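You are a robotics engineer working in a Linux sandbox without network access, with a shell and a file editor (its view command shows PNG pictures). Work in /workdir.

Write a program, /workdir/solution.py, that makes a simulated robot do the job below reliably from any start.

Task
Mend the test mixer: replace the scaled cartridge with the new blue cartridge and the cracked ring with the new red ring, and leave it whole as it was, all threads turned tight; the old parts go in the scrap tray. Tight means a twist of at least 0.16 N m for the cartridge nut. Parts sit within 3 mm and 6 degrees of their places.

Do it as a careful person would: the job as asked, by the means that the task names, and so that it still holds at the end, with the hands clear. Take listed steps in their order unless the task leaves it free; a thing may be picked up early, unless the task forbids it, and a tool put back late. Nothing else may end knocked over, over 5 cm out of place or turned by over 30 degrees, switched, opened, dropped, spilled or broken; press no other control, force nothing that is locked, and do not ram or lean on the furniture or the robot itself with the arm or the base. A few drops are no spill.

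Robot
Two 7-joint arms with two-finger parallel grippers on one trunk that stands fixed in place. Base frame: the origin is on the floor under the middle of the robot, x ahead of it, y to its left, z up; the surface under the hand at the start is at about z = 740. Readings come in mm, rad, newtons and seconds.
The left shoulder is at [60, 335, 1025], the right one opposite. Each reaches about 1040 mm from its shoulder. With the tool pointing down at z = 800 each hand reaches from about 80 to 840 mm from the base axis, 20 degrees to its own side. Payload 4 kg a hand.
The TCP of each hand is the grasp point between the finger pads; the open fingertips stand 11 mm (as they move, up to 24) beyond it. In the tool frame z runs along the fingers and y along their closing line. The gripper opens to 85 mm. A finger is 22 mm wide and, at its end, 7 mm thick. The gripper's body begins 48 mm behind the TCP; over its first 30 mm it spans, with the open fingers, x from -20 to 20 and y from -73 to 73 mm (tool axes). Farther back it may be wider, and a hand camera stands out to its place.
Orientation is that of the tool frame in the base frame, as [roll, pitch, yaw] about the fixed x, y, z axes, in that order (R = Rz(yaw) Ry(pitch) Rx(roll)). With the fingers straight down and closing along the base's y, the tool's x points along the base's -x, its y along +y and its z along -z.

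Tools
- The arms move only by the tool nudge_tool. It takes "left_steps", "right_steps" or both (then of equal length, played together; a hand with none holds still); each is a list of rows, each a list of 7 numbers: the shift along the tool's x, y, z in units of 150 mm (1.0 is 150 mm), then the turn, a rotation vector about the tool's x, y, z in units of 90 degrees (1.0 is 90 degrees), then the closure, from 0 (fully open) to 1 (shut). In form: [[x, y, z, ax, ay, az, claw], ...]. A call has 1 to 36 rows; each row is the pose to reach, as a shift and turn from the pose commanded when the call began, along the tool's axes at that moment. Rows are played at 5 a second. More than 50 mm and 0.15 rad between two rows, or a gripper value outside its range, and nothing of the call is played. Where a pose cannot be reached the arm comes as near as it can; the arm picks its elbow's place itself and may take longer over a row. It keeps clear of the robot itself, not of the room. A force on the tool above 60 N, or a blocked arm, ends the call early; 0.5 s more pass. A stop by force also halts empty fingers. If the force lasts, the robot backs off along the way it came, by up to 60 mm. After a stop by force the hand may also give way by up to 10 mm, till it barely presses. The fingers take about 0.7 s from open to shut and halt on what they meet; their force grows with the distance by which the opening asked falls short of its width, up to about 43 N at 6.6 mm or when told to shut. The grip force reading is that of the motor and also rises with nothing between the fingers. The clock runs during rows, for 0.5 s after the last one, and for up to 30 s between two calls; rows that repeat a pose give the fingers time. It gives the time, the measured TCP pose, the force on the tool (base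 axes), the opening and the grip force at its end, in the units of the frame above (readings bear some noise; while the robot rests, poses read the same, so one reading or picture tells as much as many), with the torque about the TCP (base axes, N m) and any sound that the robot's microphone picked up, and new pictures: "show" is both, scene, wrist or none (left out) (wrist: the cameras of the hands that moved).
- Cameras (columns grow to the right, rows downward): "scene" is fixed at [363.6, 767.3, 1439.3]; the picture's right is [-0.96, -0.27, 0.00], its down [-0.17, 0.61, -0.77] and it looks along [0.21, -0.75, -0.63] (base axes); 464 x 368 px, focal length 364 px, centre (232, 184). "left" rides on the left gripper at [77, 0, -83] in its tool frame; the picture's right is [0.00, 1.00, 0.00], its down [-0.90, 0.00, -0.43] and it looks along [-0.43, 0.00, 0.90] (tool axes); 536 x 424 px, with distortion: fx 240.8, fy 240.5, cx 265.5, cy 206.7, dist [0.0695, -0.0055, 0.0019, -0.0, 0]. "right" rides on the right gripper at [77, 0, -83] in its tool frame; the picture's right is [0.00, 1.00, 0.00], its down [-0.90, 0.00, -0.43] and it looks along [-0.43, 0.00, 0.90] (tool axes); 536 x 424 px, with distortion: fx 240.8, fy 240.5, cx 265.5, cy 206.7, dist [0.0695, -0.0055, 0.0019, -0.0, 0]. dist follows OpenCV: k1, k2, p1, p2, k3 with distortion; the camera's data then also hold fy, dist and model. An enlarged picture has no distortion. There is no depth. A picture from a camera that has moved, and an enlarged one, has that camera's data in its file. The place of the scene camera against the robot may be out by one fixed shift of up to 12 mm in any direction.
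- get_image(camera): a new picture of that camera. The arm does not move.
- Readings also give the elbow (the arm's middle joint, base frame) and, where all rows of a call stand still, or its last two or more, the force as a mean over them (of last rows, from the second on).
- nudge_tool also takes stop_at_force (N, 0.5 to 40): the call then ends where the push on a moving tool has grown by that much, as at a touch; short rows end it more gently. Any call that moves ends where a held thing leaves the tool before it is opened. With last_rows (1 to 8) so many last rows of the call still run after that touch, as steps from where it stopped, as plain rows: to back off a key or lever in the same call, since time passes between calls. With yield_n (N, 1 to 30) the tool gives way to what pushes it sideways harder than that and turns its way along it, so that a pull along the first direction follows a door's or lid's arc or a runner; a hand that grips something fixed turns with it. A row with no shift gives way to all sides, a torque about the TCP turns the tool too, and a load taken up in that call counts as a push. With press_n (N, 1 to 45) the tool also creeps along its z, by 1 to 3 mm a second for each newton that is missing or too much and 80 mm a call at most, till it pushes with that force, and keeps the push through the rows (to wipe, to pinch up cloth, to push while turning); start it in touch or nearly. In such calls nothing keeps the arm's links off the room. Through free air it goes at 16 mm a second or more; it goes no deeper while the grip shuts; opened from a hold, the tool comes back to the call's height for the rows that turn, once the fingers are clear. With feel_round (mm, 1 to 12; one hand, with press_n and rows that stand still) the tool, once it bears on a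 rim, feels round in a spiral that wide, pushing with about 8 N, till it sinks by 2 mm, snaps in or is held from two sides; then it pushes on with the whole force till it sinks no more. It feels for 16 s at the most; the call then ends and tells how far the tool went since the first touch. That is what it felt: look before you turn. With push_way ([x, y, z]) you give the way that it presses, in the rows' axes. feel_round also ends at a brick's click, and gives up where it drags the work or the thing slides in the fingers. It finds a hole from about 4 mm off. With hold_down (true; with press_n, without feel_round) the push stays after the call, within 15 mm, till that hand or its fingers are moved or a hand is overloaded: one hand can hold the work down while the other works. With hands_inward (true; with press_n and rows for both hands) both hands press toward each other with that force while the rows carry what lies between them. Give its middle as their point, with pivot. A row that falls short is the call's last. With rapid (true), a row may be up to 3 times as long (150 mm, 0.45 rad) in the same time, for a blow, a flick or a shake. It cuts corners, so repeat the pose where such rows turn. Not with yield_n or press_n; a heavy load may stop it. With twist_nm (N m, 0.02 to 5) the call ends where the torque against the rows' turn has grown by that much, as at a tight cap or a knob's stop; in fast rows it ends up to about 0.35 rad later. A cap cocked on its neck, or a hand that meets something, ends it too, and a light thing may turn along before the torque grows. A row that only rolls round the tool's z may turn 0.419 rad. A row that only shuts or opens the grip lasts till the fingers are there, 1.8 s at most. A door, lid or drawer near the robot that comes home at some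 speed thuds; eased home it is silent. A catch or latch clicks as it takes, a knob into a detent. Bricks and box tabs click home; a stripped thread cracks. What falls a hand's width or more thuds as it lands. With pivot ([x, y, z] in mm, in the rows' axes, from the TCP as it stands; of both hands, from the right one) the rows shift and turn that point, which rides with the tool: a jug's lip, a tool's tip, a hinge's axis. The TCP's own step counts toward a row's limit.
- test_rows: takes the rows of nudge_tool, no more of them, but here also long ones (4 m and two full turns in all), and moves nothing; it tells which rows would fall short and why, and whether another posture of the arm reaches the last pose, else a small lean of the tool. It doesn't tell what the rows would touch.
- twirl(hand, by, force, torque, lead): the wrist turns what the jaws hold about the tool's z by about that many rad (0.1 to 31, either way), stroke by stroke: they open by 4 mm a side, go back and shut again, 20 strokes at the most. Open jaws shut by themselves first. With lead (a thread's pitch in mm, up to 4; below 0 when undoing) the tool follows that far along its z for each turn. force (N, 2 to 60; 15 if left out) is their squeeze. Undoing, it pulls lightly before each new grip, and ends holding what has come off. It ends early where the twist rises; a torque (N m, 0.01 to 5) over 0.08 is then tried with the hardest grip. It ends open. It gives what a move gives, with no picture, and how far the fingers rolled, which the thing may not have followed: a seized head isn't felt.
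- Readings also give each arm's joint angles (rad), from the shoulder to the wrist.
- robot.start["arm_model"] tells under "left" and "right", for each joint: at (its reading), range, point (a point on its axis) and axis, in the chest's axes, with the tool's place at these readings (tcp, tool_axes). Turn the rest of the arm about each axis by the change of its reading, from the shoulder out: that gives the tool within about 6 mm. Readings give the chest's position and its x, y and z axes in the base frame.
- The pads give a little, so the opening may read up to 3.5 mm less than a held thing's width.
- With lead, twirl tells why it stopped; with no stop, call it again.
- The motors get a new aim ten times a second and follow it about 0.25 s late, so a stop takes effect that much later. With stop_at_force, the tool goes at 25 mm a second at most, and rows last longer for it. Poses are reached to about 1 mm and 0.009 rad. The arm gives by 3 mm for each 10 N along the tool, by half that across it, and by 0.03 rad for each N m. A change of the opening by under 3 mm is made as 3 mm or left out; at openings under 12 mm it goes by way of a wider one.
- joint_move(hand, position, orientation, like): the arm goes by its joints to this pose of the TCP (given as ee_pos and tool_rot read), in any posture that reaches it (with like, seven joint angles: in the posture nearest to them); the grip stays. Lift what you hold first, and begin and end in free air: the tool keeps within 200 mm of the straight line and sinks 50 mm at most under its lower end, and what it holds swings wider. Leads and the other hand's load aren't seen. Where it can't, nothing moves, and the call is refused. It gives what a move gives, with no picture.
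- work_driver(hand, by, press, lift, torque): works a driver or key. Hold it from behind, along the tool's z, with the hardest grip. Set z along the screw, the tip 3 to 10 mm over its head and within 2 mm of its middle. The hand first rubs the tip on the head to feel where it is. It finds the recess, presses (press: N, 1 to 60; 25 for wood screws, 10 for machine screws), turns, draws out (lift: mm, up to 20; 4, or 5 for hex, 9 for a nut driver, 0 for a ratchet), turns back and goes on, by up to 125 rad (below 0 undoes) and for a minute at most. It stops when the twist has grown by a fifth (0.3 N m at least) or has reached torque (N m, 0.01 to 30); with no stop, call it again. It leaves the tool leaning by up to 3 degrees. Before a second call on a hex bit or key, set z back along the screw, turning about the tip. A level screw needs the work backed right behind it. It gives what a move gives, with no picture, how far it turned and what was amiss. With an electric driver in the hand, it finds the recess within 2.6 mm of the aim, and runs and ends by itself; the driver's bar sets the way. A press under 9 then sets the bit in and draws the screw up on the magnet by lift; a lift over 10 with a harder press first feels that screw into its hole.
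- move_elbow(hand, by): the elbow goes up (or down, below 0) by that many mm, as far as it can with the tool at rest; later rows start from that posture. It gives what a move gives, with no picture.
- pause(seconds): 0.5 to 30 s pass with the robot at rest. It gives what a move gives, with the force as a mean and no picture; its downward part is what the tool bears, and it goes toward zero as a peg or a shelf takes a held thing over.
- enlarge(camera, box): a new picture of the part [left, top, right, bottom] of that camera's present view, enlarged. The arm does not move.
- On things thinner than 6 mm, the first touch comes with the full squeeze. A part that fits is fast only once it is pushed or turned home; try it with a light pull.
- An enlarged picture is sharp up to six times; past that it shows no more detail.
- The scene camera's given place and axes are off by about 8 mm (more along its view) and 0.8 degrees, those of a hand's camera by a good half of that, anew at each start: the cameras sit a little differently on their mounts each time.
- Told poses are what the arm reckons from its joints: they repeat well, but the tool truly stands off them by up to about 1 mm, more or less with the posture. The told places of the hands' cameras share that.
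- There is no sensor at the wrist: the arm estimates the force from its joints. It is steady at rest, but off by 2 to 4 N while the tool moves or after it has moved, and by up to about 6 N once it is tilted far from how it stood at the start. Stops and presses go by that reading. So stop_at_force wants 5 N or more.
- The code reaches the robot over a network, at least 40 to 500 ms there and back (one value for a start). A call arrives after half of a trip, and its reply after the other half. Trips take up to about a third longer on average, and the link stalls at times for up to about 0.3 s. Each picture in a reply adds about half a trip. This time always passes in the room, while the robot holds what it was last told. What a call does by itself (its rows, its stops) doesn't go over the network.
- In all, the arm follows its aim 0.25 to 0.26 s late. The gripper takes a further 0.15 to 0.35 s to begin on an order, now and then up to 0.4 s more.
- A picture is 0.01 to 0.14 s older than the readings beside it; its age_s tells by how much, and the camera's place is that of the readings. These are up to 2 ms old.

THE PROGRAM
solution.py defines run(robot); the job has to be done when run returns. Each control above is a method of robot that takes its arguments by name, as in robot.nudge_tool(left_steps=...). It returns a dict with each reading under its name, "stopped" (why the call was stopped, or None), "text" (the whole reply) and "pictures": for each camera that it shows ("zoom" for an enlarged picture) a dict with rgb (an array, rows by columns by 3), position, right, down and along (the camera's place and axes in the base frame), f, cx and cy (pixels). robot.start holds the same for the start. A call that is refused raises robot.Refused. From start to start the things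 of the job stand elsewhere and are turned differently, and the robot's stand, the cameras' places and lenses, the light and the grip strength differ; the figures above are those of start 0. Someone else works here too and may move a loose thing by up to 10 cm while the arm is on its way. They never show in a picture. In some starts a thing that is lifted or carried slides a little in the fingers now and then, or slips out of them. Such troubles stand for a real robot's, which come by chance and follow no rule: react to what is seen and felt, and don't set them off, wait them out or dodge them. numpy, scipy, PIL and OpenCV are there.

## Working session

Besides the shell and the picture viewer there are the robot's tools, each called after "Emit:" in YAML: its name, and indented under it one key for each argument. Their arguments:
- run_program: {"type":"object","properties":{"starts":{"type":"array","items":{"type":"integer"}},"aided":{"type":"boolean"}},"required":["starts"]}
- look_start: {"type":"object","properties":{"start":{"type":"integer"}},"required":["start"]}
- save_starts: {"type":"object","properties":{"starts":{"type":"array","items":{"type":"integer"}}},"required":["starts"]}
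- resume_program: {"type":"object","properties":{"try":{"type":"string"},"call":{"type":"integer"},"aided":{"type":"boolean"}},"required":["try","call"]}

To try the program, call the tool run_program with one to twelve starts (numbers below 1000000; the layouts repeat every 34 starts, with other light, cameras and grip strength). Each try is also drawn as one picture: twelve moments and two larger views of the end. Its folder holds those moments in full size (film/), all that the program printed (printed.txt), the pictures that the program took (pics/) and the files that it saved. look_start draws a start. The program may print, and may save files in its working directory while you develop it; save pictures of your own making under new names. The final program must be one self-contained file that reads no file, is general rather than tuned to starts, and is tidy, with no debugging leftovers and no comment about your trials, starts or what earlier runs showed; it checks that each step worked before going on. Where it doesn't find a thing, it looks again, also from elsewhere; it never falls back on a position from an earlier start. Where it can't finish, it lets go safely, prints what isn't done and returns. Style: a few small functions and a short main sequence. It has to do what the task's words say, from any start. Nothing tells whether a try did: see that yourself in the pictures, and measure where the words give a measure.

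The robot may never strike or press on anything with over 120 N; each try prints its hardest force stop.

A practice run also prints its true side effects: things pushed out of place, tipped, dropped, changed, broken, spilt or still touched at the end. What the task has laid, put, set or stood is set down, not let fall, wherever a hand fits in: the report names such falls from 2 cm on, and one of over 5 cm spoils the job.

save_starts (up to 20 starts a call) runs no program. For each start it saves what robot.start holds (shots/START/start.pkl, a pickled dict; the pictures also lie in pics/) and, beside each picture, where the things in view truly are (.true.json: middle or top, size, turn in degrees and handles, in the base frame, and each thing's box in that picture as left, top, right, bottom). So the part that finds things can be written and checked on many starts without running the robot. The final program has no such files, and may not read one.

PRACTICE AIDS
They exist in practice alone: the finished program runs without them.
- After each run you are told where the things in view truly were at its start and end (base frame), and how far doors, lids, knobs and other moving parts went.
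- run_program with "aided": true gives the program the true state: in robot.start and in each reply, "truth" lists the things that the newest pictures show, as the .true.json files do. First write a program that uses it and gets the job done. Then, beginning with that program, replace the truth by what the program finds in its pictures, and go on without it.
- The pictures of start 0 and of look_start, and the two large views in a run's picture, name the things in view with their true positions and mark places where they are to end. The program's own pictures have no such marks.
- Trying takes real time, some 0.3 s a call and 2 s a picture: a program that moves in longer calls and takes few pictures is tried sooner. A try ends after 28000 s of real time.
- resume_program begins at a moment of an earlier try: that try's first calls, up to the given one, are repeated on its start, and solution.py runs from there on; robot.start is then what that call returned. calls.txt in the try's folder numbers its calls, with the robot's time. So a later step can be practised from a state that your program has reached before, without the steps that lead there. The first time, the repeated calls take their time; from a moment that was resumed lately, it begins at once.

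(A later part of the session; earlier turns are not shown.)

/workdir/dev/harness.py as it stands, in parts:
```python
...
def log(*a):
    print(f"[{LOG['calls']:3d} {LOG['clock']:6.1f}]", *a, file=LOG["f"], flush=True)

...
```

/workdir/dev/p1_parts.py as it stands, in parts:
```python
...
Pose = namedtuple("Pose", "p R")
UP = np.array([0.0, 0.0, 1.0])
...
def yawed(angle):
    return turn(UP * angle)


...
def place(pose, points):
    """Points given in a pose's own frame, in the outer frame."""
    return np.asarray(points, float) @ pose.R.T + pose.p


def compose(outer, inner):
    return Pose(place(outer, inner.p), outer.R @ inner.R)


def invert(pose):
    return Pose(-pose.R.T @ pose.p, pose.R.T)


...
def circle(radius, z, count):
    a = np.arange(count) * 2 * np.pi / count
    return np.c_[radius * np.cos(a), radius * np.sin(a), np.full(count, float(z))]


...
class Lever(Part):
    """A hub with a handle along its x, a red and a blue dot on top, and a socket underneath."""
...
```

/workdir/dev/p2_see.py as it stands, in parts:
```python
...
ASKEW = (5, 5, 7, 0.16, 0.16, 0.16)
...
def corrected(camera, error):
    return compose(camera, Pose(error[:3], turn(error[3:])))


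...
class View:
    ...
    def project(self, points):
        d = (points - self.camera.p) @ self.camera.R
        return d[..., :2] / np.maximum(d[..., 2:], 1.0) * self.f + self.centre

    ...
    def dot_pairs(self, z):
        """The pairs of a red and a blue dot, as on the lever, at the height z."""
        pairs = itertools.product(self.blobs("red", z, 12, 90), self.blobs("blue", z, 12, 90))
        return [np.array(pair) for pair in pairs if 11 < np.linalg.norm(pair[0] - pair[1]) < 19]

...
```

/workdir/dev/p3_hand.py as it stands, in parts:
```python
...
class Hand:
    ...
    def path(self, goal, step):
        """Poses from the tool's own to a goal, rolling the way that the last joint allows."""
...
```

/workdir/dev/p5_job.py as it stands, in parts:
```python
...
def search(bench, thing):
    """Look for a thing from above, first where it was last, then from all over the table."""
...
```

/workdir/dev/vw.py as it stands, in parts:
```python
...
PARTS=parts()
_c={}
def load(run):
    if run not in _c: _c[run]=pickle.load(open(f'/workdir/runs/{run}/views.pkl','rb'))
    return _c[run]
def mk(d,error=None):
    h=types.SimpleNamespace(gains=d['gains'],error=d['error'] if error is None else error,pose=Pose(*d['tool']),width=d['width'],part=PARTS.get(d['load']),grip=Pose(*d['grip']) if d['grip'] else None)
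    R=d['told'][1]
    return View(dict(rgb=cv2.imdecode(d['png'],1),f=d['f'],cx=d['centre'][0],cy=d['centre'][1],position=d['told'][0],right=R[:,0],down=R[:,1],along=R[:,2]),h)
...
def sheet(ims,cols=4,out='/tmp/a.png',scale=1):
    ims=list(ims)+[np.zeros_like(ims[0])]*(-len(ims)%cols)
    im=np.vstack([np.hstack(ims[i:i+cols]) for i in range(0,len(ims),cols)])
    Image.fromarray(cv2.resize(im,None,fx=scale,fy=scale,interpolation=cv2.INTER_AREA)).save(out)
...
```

```bash
cd /workdir; sed -n 290,299p runs/021_start16/log.txt | cut -c1-200; for s in 17 18 8 27 28 29 30 31 32 33 12; do grep -h -A2 "'press_n': 2[25]" runs/021_start$s/log.txt | grep -E "press_n|TEXT" | cut -c14-110 | tr '\n' ' ' | sed 's/nudge//g; s/  */ /g'; echo; done; grep -h "END" runs/021_*/log.txt | cut -c1-170
```

```text
[229  615.8] bring_over left
[230  617.8]     nudge l 5  p [419.3 139.3 972.5] F [ 0.9  0.3 -0.4] Tz 0.01 w 55.2 j [ 0.2  0.3 -0.4  1.8  0.2  1.   2.4] 
[231  620.4]     nudge l 8  p [681.4  51.8 972.4] F [-1.1  0.2 -0.5] Tz 0.03 w 55.2 j [ 0.4  1.  -0.3  0.5  0.3  1.6  2.3] 
[232  621.8]     nudge l 2  p [680.7  52.  965.5] F [ 0.3  0.5 -0.2] Tz 0.08 w 55.2 j [ 0.4  1.  -0.3  0.6  0.3  1.6  2.3] 
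[233  621.8]   see 56 l shroud  score 0.69 (0.69 0.69) p [680.62  51.71 925.11] axis [-0. -0.  1.] yaw -164.9 moved [ 0.14 -0.25  0.19] ERR [0.62 1.71 0.11] true tilt/yaw [  0. -82.] 0.5s
[233  621.8] push_home left
[234  626.6]     nudge l 14 {'stop_at_force': 7.0} p [680.6  52.1 932.4] F [1.4 0.7 1. ] Tz 0.22 w 55.2 j [ 0.4  1.  -0.3  0.7  0.3  1.5  2.3] 
[235  628.0]     nudge l 2  p [680.6  51.9 932.7] F [1.2 0.8 0.9] Tz 0.21 w 55.2 j [ 0.4  1.  -0.3  0.7  0.3  1.5  2.3] 
[236  632.5]     nudge l 18 {'stop_at_force': 8} p [680.9  51.7 893.9] F [-1.4  1.6  6.3] Tz 0.21 w 55.2 j [ 0.3  1.  -0.3  0.7  0.3  1.4  2.3] 
[237  634.5]     nudge l 6 {'press_n': 22} p [682.4  51.6 891.6] F [-3.2  2.5 19.2] Tz 0.23 w 54.8 j [ 0.3  1.  -0.3  0.8  0.3  1.3  2.3] 
 l 6 {'press_n': 22} p [630.6 0.8 891.7] F [-7.8 4.3 21.7] Tz 0.13 w 54.4 j [ 0.4 1. TEXT heard: snap KEY r 6 {'press_n': 25, 'feel_round': 4} p [632.7 -0.3 925.2] F [ 3.4 1. -0.7] Tz 0.14 w TEXT the right tool went since the first touch: [2.8, -1.3, -15.0] | heard: snap | stopped r 6 {'press_n': 25} p [632.9 -0.6 924.5] F [-2.9 -2.9 22.7] Tz 0.21 w 51.5 j [ 0.3 1. 
 r 6 {'press_n': 22} p [680.4 -99.4 889.9] F [-5.5 -2.5 19.6] Tz 0.06 w 55.2 j [ 0.2 1. TEXT heard: snap KEY r 6 {'press_n': 25} p [ 681.7 -100. 923.8] F [-3.3 -1.2 21. ] Tz 0.21 w 51.2 j [ 0.2 TEXT heard: snap KEY 
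 r 6 {'press_n': 22} p [ 680.7 -100.7 890.4] F [-5.2 -1.8 21.1] Tz -0.09 w 54.9 j [ 0.2 r 6 {'press_n': 25} p [ 681.5 -101.1 922.8] F [-2.7 -0.1 21. ] Tz -0.11 w 51.6 j [ 0.2 TEXT heard: snap KEY 
 l 6 {'press_n': 22} p [631. 50.3 890.4] F [-6.8 3.5 19.9] Tz 0.30 w 55.8 j [ 0.3 1. TEXT heard: snap KEY l 6 {'press_n': 25} p [631.1 50.7 927. ] F [-4.6 4.6 22.2] Tz -0.04 w 51.1 j [ 0.3 0 TEXT heard: snap KEY 
 l 6 {'press_n': 22} p [628.4 50. 899.2] F [-6.4 0.6 20.4] Tz 0.01 w 54.8 j [ 0.3 0. TEXT heard: snap KEY l 6 {'press_n': 25} p [628.9 50. 924.4] F [-1.9 1.4 22. ] Tz -0.10 w 51.2 j [ 0.3 0 TEXT heard: snap KEY 
 r 6 {'press_n': 22} p [ 631.1 -149.9 890.3] F [-8.5 -2.6 20.9] Tz 0.10 w 55.7 j [ 0. TEXT heard: snap KEY r 6 {'press_n': 25} p [ 630.9 -149.8 924.7] F [-5.6 -3.3 21.2] Tz 0.22 w 51.6 j [ 0. TEXT heard: snap KEY 
 l 6 {'press_n': 22} p [630.8 49.7 890.7] F [-3.4 4.7 21.6] Tz -0.02 w 54.8 j [ 0.3 1 TEXT heard: snap KEY l 6 {'press_n': 25} p [630.9 50.1 926.8] F [-7.3 5.2 23.4] Tz -0.18 w 51.6 j [ 0.3 0 TEXT heard: snap KEY 
 r 6 {'press_n': 22} p [679.6 -49.2 892.4] F [-7.4 -3.4 21.3] Tz 0.01 w 55.7 j [ 0.4 1. TEXT heard: snap KEY r 6 {'press_n': 25} p [679.7 -49.2 927.6] F [-6.1 -2.9 22.8] Tz 0.35 w 51.5 j [ 0.3 1. TEXT heard: snap KEY 
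 l 6 {'press_n': 22} p [630.5 49. 891.6] F [-4. 2.5 20.4] Tz 0.25 w 55.6 j [ 0.4 0. TEXT heard: snap KEY l 6 {'press_n': 25} p [629.9 50.5 927.5] F [-5.6 2.9 22.5] Tz -0.04 w 51.2 j [ 0.3 0 TEXT heard: snap KEY 
 r 6 {'press_n': 22} p [679.6 -50.7 891.4] F [-9.1 -4.6 20.9] Tz 0.01 w 55.0 j [ 0.3 1. TEXT heard: snap KEY r 6 {'press_n': 25} p [680.8 -51.1 927.2] F [-5.2 -2.1 22.5] Tz 0.07 w 51.5 j [ 0.3 1. TEXT heard: snap KEY 
 r 6 {'press_n': 22} p [680.7 -99.3 888.7] F [-4.9 -3. 17. ] Tz -0.02 w 54.4 j [ 0.2 1 TEXT heard: snap KEY r 6 {'press_n': 25} p [680. -99.3 927.9] F [-6.5 -3.7 22.4] Tz 0.16 w 51.5 j [ 0.2 1. TEXT heard: snap KEY 
[300  659.9] END errors [ 1.7   0.05  4.63 -0.03  0.   -0.13] [-1.4  -2.22 -3.18  0.18 -0.26  0.23] body [679.75 -99.88 852.65] real 1066 s pics 76
[324  808.5] END errors [ 0.72 -1.69  1.25 -0.13  0.17 -0.04] [ 1.86 -6.24 -3.24  0.1  -0.25 -0.68] body [679.73  50.72 852.62] real 1238 s pics 77
[303  819.4] END errors [-0.24  6.79  5.84  0.93 -0.58  0.34] [ 3.37 -2.75  6.67  0.14 -0.14  0.04] body [629.99  -0.17 852.79] real 1248 s pics 75
[286  639.6] END errors [-2.47  4.39  1.74 -0.48  0.3   0.27] [-4.71  5.95  0.37  0.21 -0.08  0.07] body [679.67 -99.96 851.93] real 1037 s pics 68
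[347  790.9] END errors [ 0.51 -1.65 -3.72 -0.04  0.01 -0.16] [ 0.15 -0.02  3.5   0.21 -0.29  0.12] body [630.1   50.57 851.5 ] real 1252 s pics 83
[282  733.1] END errors [ 1.46 -0.44 -0.2  -0.12  0.03  0.24] [ 5.58 -2.03  3.62  0.02  0.16 -0.42] body [628.75  49.75 850.9 ] real 1128 s pics 69
[293  639.3] END errors [ -1.97  -3.23 -10.17  -0.14   0.06  -0.51] [ 0.7   4.35 -5.31 -0.1   0.16  0.11] body [ 630.2  -149.74  851.82] real 1020 s pics 68
[277  640.7] END errors [-0.22  0.57 -0.29 -0.18  0.17  0.38] [ 3.47  1.46 11.86  0.07 -0.04 -0.37] body [629.7   50.49 851.69] real 1000 s pics 66
[303  747.4] END errors [ 4.43 -2.47 -9.2   0.41 -0.05 -0.  ] [-2.26  2.36 -3.19 -0.28  0.15 -0.2 ] body [680.46 -49.22 852.3 ] real 1105 s pics 75
[280  615.1] END errors [ 2.97 -0.34  6.72 -0.49  0.04 -0.22] [-2.66 -0.96 14.54  0.01  0.02  0.28] body [629.38  50.82 851.9 ] real 982 s pics 69
[281  607.8] END errors [-1.76 -0.69  4.11 -0.08 -0.06 -0.63] [5.21 6.9  6.52 0.12 0.06 0.01] body [679.75 -50.59 851.31] real 994 s pics 67
[332  821.3] END errors [ 1.94 -0.34 -0.45  0.14 -0.07  0.12] [ 0.69 -1.98  0.56 -0.22  0.16 -0.36] body [ 679.53 -100.7   851.43] real 1210 s pics 81
```

```bash
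cd /workdir; python3 - <<'E'
import glob,re,numpy as np
for f in sorted(glob.glob('runs/02[01]_*/log.txt')+glob.glob('runs/018_*/log.txt')):
    E={'r':[],'l':[]}
    for l in open(f):
        m=re.search(r'see \d+ ([rl]) (.*?) +(ASKEW)? ?score ([\d.]+).*ERR \[(.*?)\] true tilt/yaw \[ *([-\d.]+)',l)
        if m and float(m.group(4))>0.5 and float(m.group(6))<3 and 'tray' not in m.group(2):
            e=np.array(m.group(5).split(),float)
            if np.abs(e).max()<10: E[m.group(1)].append(e)
    out=[]
    for k in 'rl':
        if E[k]:
            e=np.array(E[k]); out.append('%s n=%2d xy rms %.1f max %.1f z mean %4.1f'%(k,len(e),np.sqrt((e[:,:2]**2).sum(1).mean()),np.hypot(*e[:,:2].T).max(),e[:,2].mean()))
    print(f[5:16].ljust(12),' | '.join(out))
E
```

```text
018_start13  r n=24 xy rms 1.1 max 3.6 z mean -0.6 | l n=26 xy rms 1.3 max 4.1 z mean  0.5
018_start14  r n=37 xy rms 1.4 max 4.8 z mean  0.7 | l n=13 xy rms 2.7 max 8.0 z mean -0.7
018_start15  r n=41 xy rms 0.9 max 1.5 z mean  0.4 | l n= 8 xy rms 1.3 max 3.3 z mean -1.3
018_start16  r n= 5 xy rms 2.5 max 3.1 z mean  0.1 | l n=65 xy rms 1.8 max 4.7 z mean -0.7
018_start17  r n= 7 xy rms 3.6 max 6.3 z mean -1.2 | l n= 9 xy rms 1.2 max 2.1 z mean -0.4
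018_start18  r n=37 xy rms 1.2 max 7.0 z mean -0.2 | l n= 4 xy rms 1.6 max 2.2 z mean  0.2
018_start20  r n=27 xy rms 1.3 max 2.3 z mean -1.0 | l n=21 xy rms 1.3 max 3.3 z mean -1.4
018_start21  r n=35 xy rms 1.1 max 2.1 z mean -0.7 | l n=13 xy rms 1.3 max 2.2 z mean -0.6
018_start29  r n=48 xy rms 1.4 max 6.9 z mean -0.8 | l n= 3 xy rms 1.9 max 2.0 z mean -1.5
018_start30  r n= 5 xy rms 2.3 max 4.5 z mean -1.5 | l n=46 xy rms 1.3 max 4.5 z mean -0.6
018_start4/  r n=40 xy rms 0.9 max 1.8 z mean -0.5 | l n=12 xy rms 1.2 max 1.9 z mean -1.5
018_start8/  r n=49 xy rms 2.0 max 2.7 z mean -1.4 | l n=11 xy rms 1.6 max 4.4 z mean -0.8
020_start1/  r n= 4 xy rms 2.2 max 4.2 z mean  1.4 | l n= 8 xy rms 1.0 max 1.9 z mean  0.4
020_start10  r n= 9 xy rms 2.4 max 4.9 z mean  2.0 | l n= 1 xy rms 4.1 max 4.1 z mean  1.7
020_start19  r n= 9 xy rms 1.5 max 4.0 z mean -0.9 | l n= 1 xy rms 2.8 max 2.8 z mean  0.4
020_start2/  r n= 5 xy rms 3.3 max 7.1 z mean  0.0 | l n= 5 xy rms 2.4 max 5.0 z mean -0.0
020_start22  r n=10 xy rms 1.0 max 2.1 z mean  0.6 | l n= 4 xy rms 7.5 max 11.1 z mean -1.4
020_start23  r n=16 xy rms 3.3 max 10.8 z mean -0.9 | l n= 1 xy rms 4.5 max 4.5 z mean -0.5
020_start24  r n= 8 xy rms 1.4 max 2.6 z mean -1.2 | l n= 2 xy rms 2.8 max 3.6 z mean -0.2
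020_start25  r n= 4 xy rms 1.6 max 2.7 z mean -0.7 | l n= 1 xy rms 2.9 max 2.9 z mean  2.1
020_start26  r n=13 xy rms 2.3 max 7.6 z mean  0.5 | l n= 2 xy rms 2.7 max 3.3 z mean  0.4
020_start3/  r n=15 xy rms 2.3 max 8.3 z mean  0.3 | l n= 3 xy rms 5.0 max 8.5 z mean  1.1
020_start6/  r n= 9 xy rms 1.3 max 2.0 z mean  0.6 | l n= 4 xy rms 1.9 max 2.9 z mean  0.2
020_start7/  r n=12 xy rms 1.7 max 2.4 z mean  0.4
021_start12  r n=35 xy rms 1.2 max 2.8 z mean  0.4 | l n= 9 xy rms 1.5 max 2.1 z mean -1.4
021_start16  r n= 1 xy rms 2.0 max 2.0 z mean -0.6 | l n=46 xy rms 1.8 max 4.0 z mean -0.4
021_start17  r n=19 xy rms 3.8 max 9.8 z mean -2.1 | l n=23 xy rms 0.8 max 1.9 z mean -0.2
021_start18  r n=34 xy rms 1.4 max 7.0 z mean -1.1 | l n= 7 xy rms 1.4 max 2.0 z mean -1.0
021_start27  r n=11 xy rms 1.8 max 5.3 z mean -0.6 | l n=33 xy rms 1.4 max 2.9 z mean -1.0
021_start28  r n= 8 xy rms 1.1 max 1.6 z mean -0.5 | l n=30 xy rms 1.8 max 4.4 z mean -1.8
021_start29  r n=37 xy rms 1.4 max 7.0 z mean -0.9 | l n= 3 xy rms 1.2 max 1.7 z mean -0.8
021_start30  r n= 4 xy rms 2.3 max 4.0 z mean -1.3 | l n=36 xy rms 1.1 max 2.8 z mean -0.8
021_start31  r n=40 xy rms 1.9 max 9.8 z mean -0.0 | l n= 5 xy rms 1.5 max 2.1 z mean -1.4
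021_start32  r n= 8 xy rms 1.7 max 4.1 z mean -1.0 | l n=33 xy rms 1.6 max 4.2 z mean -0.0
021_start33  r n=29 xy rms 1.1 max 2.0 z mean  0.1 | l n=10 xy rms 1.4 max 2.7 z mean -0.9
021_start8/  r n=39 xy rms 2.5 max 7.1 z mean -2.4 | l n=10 xy rms 1.6 max 4.2 z mean -0.9
```

```bash
cd /workdir; cat dev/vw.py; grep -n "calibrate\|see " runs/021_start17/log.txt | head -20 | cut -c1-200
```

```text
import pickle,sys,glob,time,types
exec(''.join(open(f).read() for f in sorted(glob.glob('/workdir/dev/p[1-5]_*.py'))))
from PIL import Image
np.set_printoptions(suppress=True,precision=2,linewidth=220)
def parts():
    return {p.name:p for p in [Body(),Tray(),nut(),shroud(),Lever(),cartridge("scaled cartridge","tan"),cartridge("blue cartridge","blue"),ring("cracked ring","brass"),ring("red ring","red")]}
PARTS=parts()
_c={}
def load(run):
    if run not in _c: _c[run]=pickle.load(open(f'/workdir/runs/{run}/views.pkl','rb'))
    return _c[run]
def mk(d,error=None):
    h=types.SimpleNamespace(gains=d['gains'],error=d['error'] if error is None else error,pose=Pose(*d['tool']),width=d['width'],part=PARTS.get(d['load']),grip=Pose(*d['grip']) if d['grip'] else None)
    R=d['told'][1]
    return View(dict(rgb=cv2.imdecode(d['png'],1),f=d['f'],cx=d['centre'][0],cy=d['centre'][1],position=d['told'][0],right=R[:,0],down=R[:,1],along=R[:,2]),h)
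def draw(v,fits,text=''):
    im=np.clip(v.rgb,0,255).astype(np.uint8)
    for name,p,col in fits:
        for u in v.project(place(p,visible_edges(v,PARTS[name],p)[0])): cv2.circle(im,tuple(int(round(x)) for x in u),1,col,-1)
    out=np.zeros((424,536,3),np.uint8); im=im[:424,:536][::-1,::-1]; out[:im.shape[0],:im.shape[1]]=im
    cv2.putText(out,text,(4,16),0,0.55,(255,255,0),2)
    return out
def sheet(ims,cols=4,out='/tmp/a.png',scale=1):
    ims=list(ims)+[np.zeros_like(ims[0])]*(-len(ims)%cols)
    im=np.vstack([np.hstack(ims[i:i+cols]) for i in range(0,len(ims),cols)])
    Image.fromarray(cv2.resize(im,None,fx=scale,fy=scale,interpolation=cv2.INTER_AREA)).save(out)
if __name__=='__main__':
    ims=[]
    for a in sys.argv[1:]:
        if '_' in a: run=a; continue
        d=load(run)[int(a)-1]; v=mk(d)
        ims.append(draw(v,[(f['name'],Pose(*f['pose']),(255,0,255) if f['ok'] else (255,128,0)) for f in d['fits']],f"{run[4:]} {a} "+' '.join('%.2f'%f['score'] for f in d['fits'])))
    sheet(ims,min(4,len(ims)) if len(ims)!=6 else 3)
4:[  4    5.1]   see 2 r lever  score 0.78 (0.78 0.78) p [625.33   4.13 903.78] axis [ 0.01 -0.    1.  ] yaw 179.5 moved [0.08 0.2  0.58] ERR [-4.17  4.13 -0.22] true tilt/yaw [  0. -90.] 0.6s
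5:[  4    5.1] calibrate right
12:[ 16   29.7] calibrate left
22:[ 32   62.2]   see 16 l scrap tray  score 0.70 (0.70 0.70 0.70 0.70 0.70 0.70) p [517.38 269.15 742.82] axis [-0. -0.  1.] yaw 89.8 moved [-0.12  1.65  2.82] ERR [-2.62 -1.85  2.82] true tilt/yaw [
23:[ 33   62.2]   see 17 l scrap tray  score 0.70 (0.70 0.70 0.70 0.70 0.70 0.70) p [517.3  269.16 742.91] axis [-0. -0.  1.] yaw 89.8 moved [-0.2  -3.34  2.91] ERR [-2.7  -1.84  2.91] true tilt/yaw [
24:[ 34   62.2]   see 18 l scrap tray  score 0.70 (0.71 0.70 0.65 0.54 0.71 0.70) p [517.27 269.17 743.04] axis [-0. -0.  1.] yaw 89.5 moved [7.27 1.67 3.04] ERR [-2.73 -1.83  3.04] true tilt/yaw [  0
26:[ 35   62.2]   see 19 l blue cartridge  score 0.72 (0.72 0.72 0.20 0.17 0.20 0.18) p [446.35 -63.26 741.13] axis [ 0. -0.  1.] yaw -2.7 moved [ 1.35 -0.76  1.13] ERR [-0.65  0.74  1.13] true tilt/y
28:[ 36   62.2]   see 20 l red ring  score 0.24 (0.26 0.24) p [471.21 222.37 747.72] axis [-0.  0.  1.] yaw 32.4 moved [-1.29  2.37  0.47] ERR [-84.79 568.37   7.72] true tilt/yaw [   0. -172.] 0.4s
29:[ 37   62.2]   see 21 l red ring ASKEW score 0.17 (0.23 0.17) p [572.3  222.81 754.19] axis [ 0.23 -0.11  0.97] yaw -17.3 moved [-0.2   2.81  6.94] ERR [ 16.3  568.81  14.19] true tilt/yaw [   0. -
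37:[ 45   96.0]   see 25 r red ring  score 0.82 (0.84 0.82) p [ 546.17 -345.58  737.86] axis [ 0. -0.  1.] yaw 1.9 moved [ 1.17 -0.58 -2.14] ERR [-9.83  0.42 -2.14] true tilt/yaw [   0. -172.] 0.4s
43:[ 47  104.2]   see 26 r lever  score 0.68 (0.70 0.68) p [631.7   -0.02 901.38] axis [-0.   -0.01  1.  ] yaw -178.4 moved [ 1.71  0.15 -3.41] ERR [ 2.2  -0.02 -2.62] true tilt/yaw [  0. -90.] 0.7s
53:[ 55  121.3]   see 27 r lever  score 0.74 (0.75 0.74) p [ 421.95 -240.76  811.51] axis [ 0.   -0.01  1.  ] yaw 161.0 moved [ 1.72 -1.63 -0.07] ERR [ 3.96 -2.68 -2.49] true tilt/yaw [   0. -107.] 0.
59:[ 59  133.7]   see 28 r lever  score 0.67 (0.68 0.67) p [ 418.81 -238.8   736.92] axis [ 0.01 -0.01  1.  ] yaw 165.2 moved [-1.19  1.2  -3.08] ERR [ 2.2  -2.04 -3.08] true tilt/yaw [   0. -103.] 0.
67:[ 63  144.5]   see 29 l shroud  score 0.64 (0.64 0.64) p [630.72   0.6  852.39] axis [-0.  0.  1.] yaw 179.0 moved [ 0.73  0.77 -0.4 ] ERR [0.72 0.6  0.39] true tilt/yaw [  0. -90.] 0.7s
77:[ 71  163.7]   see 30 l shroud  score 0.68 (0.68 0.68) p [359.09  39.19 813.03] axis [-0. -0.  1.] yaw 163.3 moved [-0.19 -0.06  0.53] ERR [0.09 0.19 0.03] true tilt/yaw [   0. -103.] 0.6s
83:[ 75  175.8]   see 31 l shroud  score 0.75 (0.75 0.75) p [359.17  39.6  740.34] axis [-0.  0.  1.] yaw 164.7 moved [-0.83 -0.4   0.34] ERR [0.17 0.6  0.34] true tilt/yaw [   0. -101.] 0.7s
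90:[ 78  182.4]   see 32 l cracked ring  score 0.75 (0.74 0.75) p [631.56   1.04 888.25] axis [-0.  0.  1.] yaw 178.9 moved [ 1.57  1.21 -2.54] ERR [ 1.56  1.04 -1.75] true tilt/yaw [  0. -90.] 0.5s
100:[ 87  200.2]   see 33 l cracked ring  score 0.70 (0.71 0.70) p [517.53 292.62 809.5 ] axis [0.02 0.04 1.  ] yaw -121.0 moved [ 0.22 -1.79  2.45] ERR [ 0.53 -0.38  0.5 ] true tilt/yaw [  0. -29.] 0
101:[ 88  200.2]   see 34 l scrap tray  score 0.62 (0.62 0.62) p [520.61 270.64 739.14] axis [-0. -0.  1.] yaw 89.7 moved [ 3.34  1.47 -3.89] ERR [ 0.61 -0.36 -0.86] true tilt/yaw [  0. -90.] 0.7s
107:[ 92  213.5]   see 35 l cracked ring  score 0.79 (0.79 0.79) p [518.01 295.1  743.66] axis [0. 0. 1.] yaw -121.3 moved [ 0.55  0.94 -3.4 ] ERR [ 0.01  1.1  -0.34] true tilt/yaw [  0. -28.] 0.5s
```

```bash
cd /workdir; cat > /tmp/cal.py <<'E'
import sys; sys.path.insert(0,'/workdir/dev')
from vw import *
def sightings(run, side):
    V=load(run); out=[]
    ds=[d for d in V[:20] if d['side']==side and not d['fits'] and abs(d['error']).sum()==0]
    t=V[-1]['truth']; 
    t0=[d for d in V if 'mixer lever' in d['truth']][0]['truth']['mixer lever']
    c=np.array(t0['centre'],float); a=np.radians(t0['yaw']-90); c[:2]-=34.5*np.array([np.cos(a),np.sin(a)])
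    dots=place(Pose(np.r_[c[:2],904],yawed(a)),Lever.DOTS)
    for d in ds[-6:]:
        v=mk(d); pairs=[p for p in v.dot_pairs(929) if np.linalg.norm(p-dots)<55]
        out.append((v,v.project(pairs[0]) if pairs else None,d['n']))
    return out,dots
def solve(S,dots):
    S=[s for s in S if s[1] is not None]
    def misses(x):
        result = [x[:3] / 20, x[3:6] / 0.02]
        for view, pixels,_ in S:
            d = place(invert(corrected(view.told, x[:6])), x[6:].reshape(2, 3))
            result.append((d[:, :2] - (pixels - view.centre) / view.f * d[:, 2:]).ravel())
        return np.concatenate(result)
    return least_squares(misses, np.r_[np.zeros(6), dots.ravel()], x_scale="jac", loss="soft_l1", f_scale=0.5)
if __name__=='__main__':
    for a in sys.argv[1:]:
        run,side=a.split(':'); S,dots=sightings(run,side); s=solve(S,dots)
        print(a,[x[2] if x[1] is not None else None for x in S],np.r_[s.x[:3],np.degrees(s.x[3:6])],'dots err',s.x[6:].reshape(2,3).mean(0)-dots.mean(0)); print(s.fun[6:].reshape(-1,4))
    ims=[]
    for v,px,n in S:
        im=np.clip(v.rgb,0,255).astype(np.uint8)
        if px is not None:
            for u in px: cv2.circle(im,tuple(int(round(x)) for x in u),2,(0,255,0),-1)
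        o=np.zeros((424,536,3),np.uint8); im=im[:424,:536]; o[:im.shape[0],:im.shape[1]]=im; ims.append(o)
    sheet(ims,3,scale=0.7)
E
python3 /tmp/cal.py 021_start17:left 021_start8:right 021_start17:right
```

```text
021_start17:left [9, 10, 11, 12, 13, 14] [ 3.37 -2.75  6.67  0.14 -0.14  0.04] dots err [ 0.77  0.66 -0.46]
[[ 0.03 -0.01  0.05  0.  ]
 [-0.05  0.02 -0.02 -0.03]
 [ 0.04  0.03 -0.04  0.01]
 [-0.01  0.08  0.    0.09]
 [-0.07 -0.15 -0.09 -0.15]
 [ 0.08  0.05  0.07  0.04]]
021_start8:right [3, 4, 5, 6, 7, 8] [ 1.94 -0.34 -0.45  0.14 -0.07  0.12] dots err [-1.1  -1.79 -0.91]
[[-0.04  0.02 -0.07  0.02]
 [ 0.07  0.03  0.09  0.01]
 [ 0.09  0.04  0.08  0.05]
 [-0.16  0.03 -0.14  0.04]
 [ 0.11 -0.06  0.11 -0.07]
 [-0.07 -0.04 -0.07 -0.06]]
021_start17:right [3, 4, 5, 6, 7, 8] [-0.24  6.79  5.84  0.93 -0.58  0.34] dots err [ 0.21 -0.95  2.03]
[[-0.96  0.27 -1.11  0.21]
 [ 0.06 -0.25  0.13 -0.22]
 [ 0.66  0.05  0.67  0.09]
 [-0.28  0.23 -0.26  0.14]
 [-0.02 -0.47 -0.01 -0.47]
 [ 0.25  0.18  0.21  0.05]]
```

View /tmp/a.png

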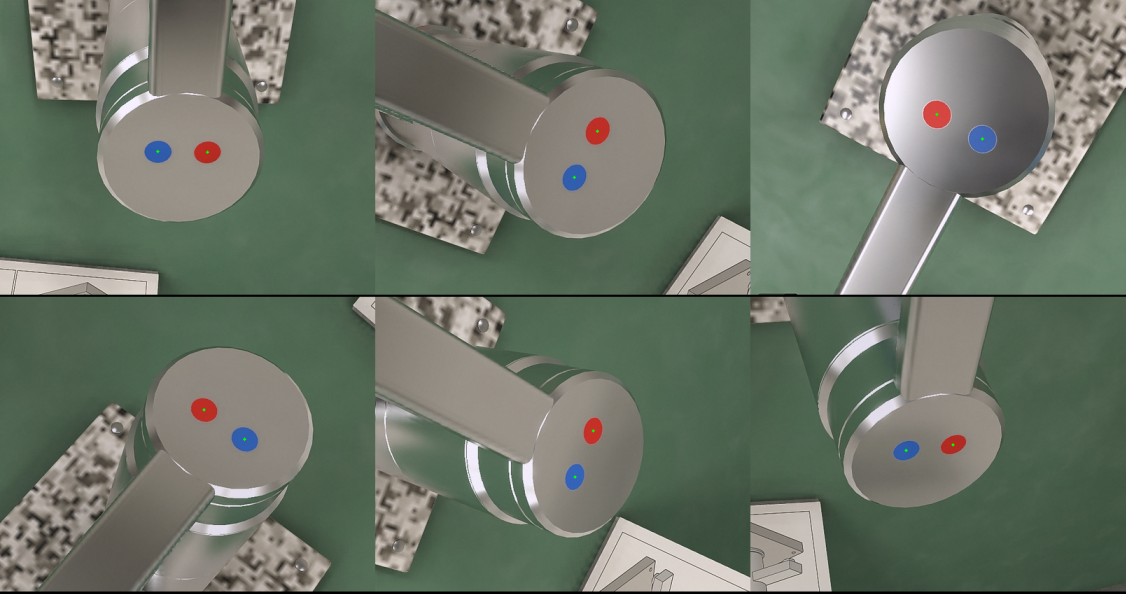

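```bash
cd /workdir; sed -n 1,12p runs/021_start17/log.txt | cut -c1-170; python3 - <<'E'
import sys; sys.path.insert(0,'/tmp'); sys.path.insert(0,'/workdir/dev')
from cal import *
for run,side in (('021_start17','right'),('018_start17','right'),('021_start8','right')):
    S,dots=sightings(run,side)
    print(run)
    for v,px,n in S:
        m=compose(invert(v.tool),v.told); print(n,m.p,np.degrees(Rotation.from_matrix(m.R).as_rotvec()),v.f,v.centre)
    s=solve(S,dots); print(np.r_[s.x[:3],np.degrees(s.x[3:6])], np.abs(s.fun[6:]).reshape(-1,4).max(1))
    if run[-2:]=='17':
      for k in range(6):
        s=solve(S[:k]+S[k+1:],dots); print(' drop',k,np.r_[s.x[:3],np.degrees(s.x[3:6])],'dots',s.x[6:].reshape(2,3).mean(0)-dots.mean(0), 'max res %.2f'%np.abs(s.fun[6:]).max())
E
```

```text
[  0    0.0] survey
[  1    2.9]     nudge l 10  p [ 330.4  429.8 1079.9] F [-0.7 -2.   0.2] Tz 0.18 w 85.3 j [ 0.1 -0.1  0.4  1.8  0.   1.4  2.4] 
[  2    5.1]     nudge r 5  p [ 559.5 -119.3 1129.4] F [ 0.8 -0.5 -1.9] Tz 0.03 w 85.3 j [ 0.1  0.7 -0.8  0.8  0.5  1.8  2.5] 
[  4    5.1]   see 2 r lever  score 0.78 (0.78 0.78) p [625.33   4.13 903.78] axis [ 0.01 -0.    1.  ] yaw 179.5 moved [0.08 0.2  0.58] ERR [-4.17  4.13 -0.22] true tilt/
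[  4    5.1] calibrate right
[  5    9.7]     nudge r 6  p [ 611.1   -1.9 1002.7] F [ 0.7  0.2 -0.6] Tz 0.02 w 85.3 j [ 0.3  0.8 -0.7  0.9  0.6  1.4  2.4] 
[  7   13.7]     nudge r 11  p [ 566.7  -58.1 1018.9] F [-0.5 -0.6 -2.3] Tz 0.09 w 85.3 j [ 0.2  0.5 -0.5  1.4  0.3  1.   1.3] 
[  9   18.2]     nudge r 13  p [604.1 -28.5 999.5] F [ 0.5  0.9 -1.3] Tz 0.10 w 85.3 j [ 0.4  0.7 -0.1  1.   0.1  1.3 -0.1] 
[ 11   21.4]     nudge r 7  p [ 518.5  -26.4 1009.4] F [ 0.1  0.8 -1.2] Tz 0.18 w 85.3 j [ 0.7  0.2  0.1  2.1  0.3  0.  -0.2] 
[ 13   25.7]     nudge r 12  p [ 553.2  -61.7 1026.8] F [-0.5  0.6 -2.3] Tz 0.04 w 85.3 j [-0.1  0.3 -0.7  1.9  0.7  0.3  1. ] 
[ 15   29.7]     nudge r 10  p [ 594.3  -35.2 1035.1] F [ 1.4  0.5 -1.1] Tz 0.18 w 85.3 j [-0.2  0.5 -1.1  1.7  1.   0.6  1.9] 
[ 16   29.7] calibrate left
021_start17
3 [ 76.74   0.04 -83.35] [-19.89 -20.    88.31] 827.3 [271.3 204.7]
4 [ 77.39   0.04 -83.66] [-19.95 -20.03  88.18] 922.5 [ 57.6 404.7]
5 [ 76.85  -0.21 -83.63] [-20.11 -19.95  88.38] 796.5 [361.5 288.2]
6 [ 77.45  -0.31 -83.21] [-20.16 -20.02  88.35] 1050.2 [130.3 358.6]
7 [ 77.11   0.12 -83.5 ] [-19.95 -20.13  88.39] 1041.7 [272.2 411.2]
8 [ 77.01   0.51 -83.26] [-19.81 -20.01  88.39] 901.7 [273.6 446.2]
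[-0.24  6.79  5.84  0.93 -0.58  0.34] [1.11 0.25 0.67 0.28 0.47 0.25]
 drop 0 [ 0.29  7.1   7.06  0.98 -0.54 -0.07] dots [-0.01 -1.27  2.9 ] max res 0.43
 drop 1 [-0.21  8.31  7.56  1.49 -0.73  1.  ] dots [ 0.08 -0.74  1.98] max res 0.56
 drop 2 [-2.76  5.45  0.72  0.33 -0.15  0.44] dots [ 2.84 -0.87 -1.48] max res 0.38
 drop 3 [ 0.35  6.91  5.43  1.18 -0.78  0.19] dots [ 0.41 -0.27  0.69] max res 0.66
 drop 4 [ 0.56  4.46  4.83  0.21 -0.8   0.13] dots [ 0.43 -0.7   1.43] max res 0.99
 drop 5 [-0.88  7.2   4.95  1.04 -0.43  0.28] dots [ 0.12 -0.73  2.3 ] max res 0.70
018_start17
3 [ 77.2   -0.28 -83.48] [-19.86 -19.96  88.33] 827.3 [269.7 204.7]
4 [ 77.26   0.02 -83.21] [-20.   -20.05  88.28] 922.5 [ 57.6 404.7]
5 [ 76.69  -0.33 -83.36] [-20.04 -19.98  88.33] 784.3 [361.6 286.9]
6 [ 77.2   -0.34 -82.97] [-20.15 -20.08  88.34] 1050.2 [126.2 358.6]
7 [ 77.1    0.2  -83.15] [-19.92 -20.08  88.31] 1042.6 [274.2 415.5]
8 [ 76.74   0.41 -83.27] [-19.86 -19.96  88.43] 901.7 [266.1 446.2]
[ 0.9   7.46  4.8   1.11 -0.93  0.36] [0.93 0.22 0.59 0.21 0.3  0.46]
 drop 0 [ 1.56  6.46  5.97  0.85 -0.94  0.04] dots [ 0.47 -1.04  2.26] max res 0.31
 drop 1 [ 2.12  7.91  4.69  1.28 -1.4   0.89] dots [ 0.42 -0.69  1.47] max res 0.54
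 drop 2 [-1.81  6.32 -0.01  0.54 -0.38  0.38] dots [ 2.9  -0.87 -1.32] max res 0.30
 drop 3 [ 0.43  7.78  4.59  1.3  -0.77  0.23] dots [ 0.36 -0.46  1.53] max res 0.80
 drop 4 [ 1.56  5.05  3.9   0.39 -1.11  0.18] dots [ 0.63 -0.65  1.26] max res 0.80
 drop 5 [-0.4   8.19  4.59  1.3  -0.56  0.16] dots [ 0.03 -0.7   2.45] max res 0.61
021_start8
3 [ 77.05  -0.32 -83.83] [-20.02 -19.98  88.4 ] 827.3 [264.6 201.2]
4 [ 76.72  -0.4  -83.01] [-19.99 -20.08  88.29] 921.9 [ 59.6 400.8]
5 [ 76.53  -0.33 -83.35] [-20.06 -19.99  88.34] 784.3 [361.6 286.9]
6 [ 76.95  -0.23 -83.18] [-20.05 -20.08  88.38] 1050.2 [130.3 358.6]
7 [ 76.73  -0.25 -83.52] [-19.89 -20.08  88.46] 1041.7 [270.1 411.2]
8 [ 76.84   0.27 -83.48] [-19.84 -20.04  88.45] 901.7 [269.7 440.7]
[ 1.94 -0.34 -0.45  0.14 -0.07  0.12] [0.07 0.09 0.09 0.16 0.11 0.07]
```

```bash
cd /workdir; cat > /tmp/cal2.py <<'E'
import sys; sys.path.insert(0,'/tmp'); sys.path.insert(0,'/workdir/dev')
from cal import *
import vw,os
D=[]
for f in sorted(glob.glob('/workdir/runs/01[6789]_*/views.pkl')+glob.glob('/workdir/runs/02[01]_*/views.pkl')):
    run=f.split('/')[-2]; rec={'run':run}
    try:
        for side in ('right','left'):
            S,dots=sightings(run,side)
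            S=[(tuple(v.told),(px-v.centre)/v.f) for v,px,n in S if px is not None]
            F=[]
            for d in load(run):
                if d['side']!=side or not abs(d['error']).sum(): continue
                for ft in d['fits']:
                    t=ft['true']
                    if t is None or ft['score']<0.55 or t[3]>2 or 'tray' in ft['name'] or ft['name']=='lever' or d['load']: continue
                    cam=corrected(Pose(*d['told']),d['error']); P=PARTS[ft['name']]
                    p=place(Pose(*ft['pose']),UP*P.pinch); q=t[:3]+UP*P.pinch
                    if np.linalg.norm(p-q)<10 and np.linalg.norm(cam.p-p)<220: F.append((d['told'],place(invert(cam),p),q))
            rec[side]=(S,F)
        rec['dots']=dots; D.append(rec)
    except Exception as e: print(run,e)
    vw._c.clear()
pickle.dump(D,open('/tmp/cal.pkl','wb')); print(len(D))
E
python3 /tmp/cal2.py
cat > /tmp/cal3.py <<'E'
import sys; sys.path.insert(0,'/workdir/dev')
from vw import *
D=pickle.load(open('/tmp/cal.pkl','rb'))
def solve(Ss,dots,wp,wz,wa,wh,tie):
    n=len(Ss)
    def misses(x):
        pts=x[6*n:].reshape(2,3); r=[(pts[:,2]-929)*wh]
        for k,S in enumerate(Ss):
            e=x[6*k:6*k+6]; r.append(e*[wp,wp,wz,wa,wa,wa])
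            for told,uv in S:
                d=place(invert(corrected(Pose(*told),e)),pts); r.append((d[:,:2]-uv*d[:,2:]).ravel())
        return np.concatenate(r)
    x=least_squares(misses,np.r_[np.zeros(6*n),dots.ravel()],x_scale='jac',loss='soft_l1',f_scale=0.5).x
    return [x[6*k:6*k+6] for k in range(n)]
def ev(name,wp,wz,wa,wh,joint):
    R=[]
    for rec in D:
        Ss=[rec[s][0] for s in ('right','left')]
        if min(map(len,Ss))<5: continue
        es=solve(Ss,rec['dots'],wp,wz,wa,wh,0) if joint else [solve([S],rec['dots'],wp,wz,wa,wh,0)[0] for S in Ss]
        for s,e in zip(('right','left'),es):
            E=np.array([place(corrected(Pose(*told),e),pc)-q for told,pc,q in rec[s][1]])
            if len(E)>=3: R.append((np.sqrt((E[:,:2]**2).sum(1).mean()),E[:,2].mean(),rec['run']+s[0]))
    xy=np.array([r[0] for r in R]); z=np.array([r[1] for r in R]); w=sorted(R,key=lambda r:-r[0])[:3]
    print(name.ljust(22),len(R),'xy mean %.2f p90 %.2f max %.2f | z mean %.2f sd %.2f min %.2f'%(xy.mean(),np.percentile(xy,90),xy.max(),z.mean(),z.std(),z.min()),[r[2] for r in w])
ev('now',.05,.05,50,0,0)
ev('prior x2',.1,.05,100,0,0)
ev('prior x4',.2,.1,200,0,0)
ev('height .5',.05,.05,50,.5,0)
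ev('height .5 x2',.1,.05,100,.5,0)
ev('joint',.05,.05,50,0,1)
ev('joint x2',.1,.05,100,0,1)
ev('joint x2 h',.1,.05,100,.5,1)
E
python3 /tmp/cal3.py
```

```text
56
now                    58 xy mean 1.02 p90 1.60 max 2.32 | z mean -0.38 sd 0.82 min -2.34 ['021_start17r', '018_start8r', '021_start8r']
prior x2               58 xy mean 1.02 p90 1.60 max 2.01 | z mean -0.39 sd 0.85 min -2.09 ['021_start17r', '018_start8r', '021_start8r']
prior x4               58 xy mean 1.03 p90 1.55 max 1.99 | z mean -0.40 sd 0.91 min -2.05 ['018_start8r', '021_start17r', '021_start8r']
height .5              58 xy mean 1.01 p90 1.48 max 2.15 | z mean -0.35 sd 0.78 min -2.05 ['018_start8r', '021_start8r', '018_start16l']
height .5 x2           58 xy mean 1.01 p90 1.58 max 2.04 | z mean -0.35 sd 0.79 min -2.09 ['018_start8r', '021_start8r', '021_start12l']
joint                  58 xy mean 1.06 p90 1.49 max 1.92 | z mean -0.31 sd 1.36 min -5.04 ['016_start3r', '018_start8r', '021_start8r']
joint x2               58 xy mean 1.03 p90 1.36 max 1.86 | z mean -0.31 sd 1.22 min -4.55 ['018_start8r', '021_start8r', '021_start12l']
joint x2 h             58 xy mean 1.01 p90 1.31 max 1.82 | z mean -0.29 sd 1.13 min -4.03 ['018_start8r', '021_start8r', '021_start12l']
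```

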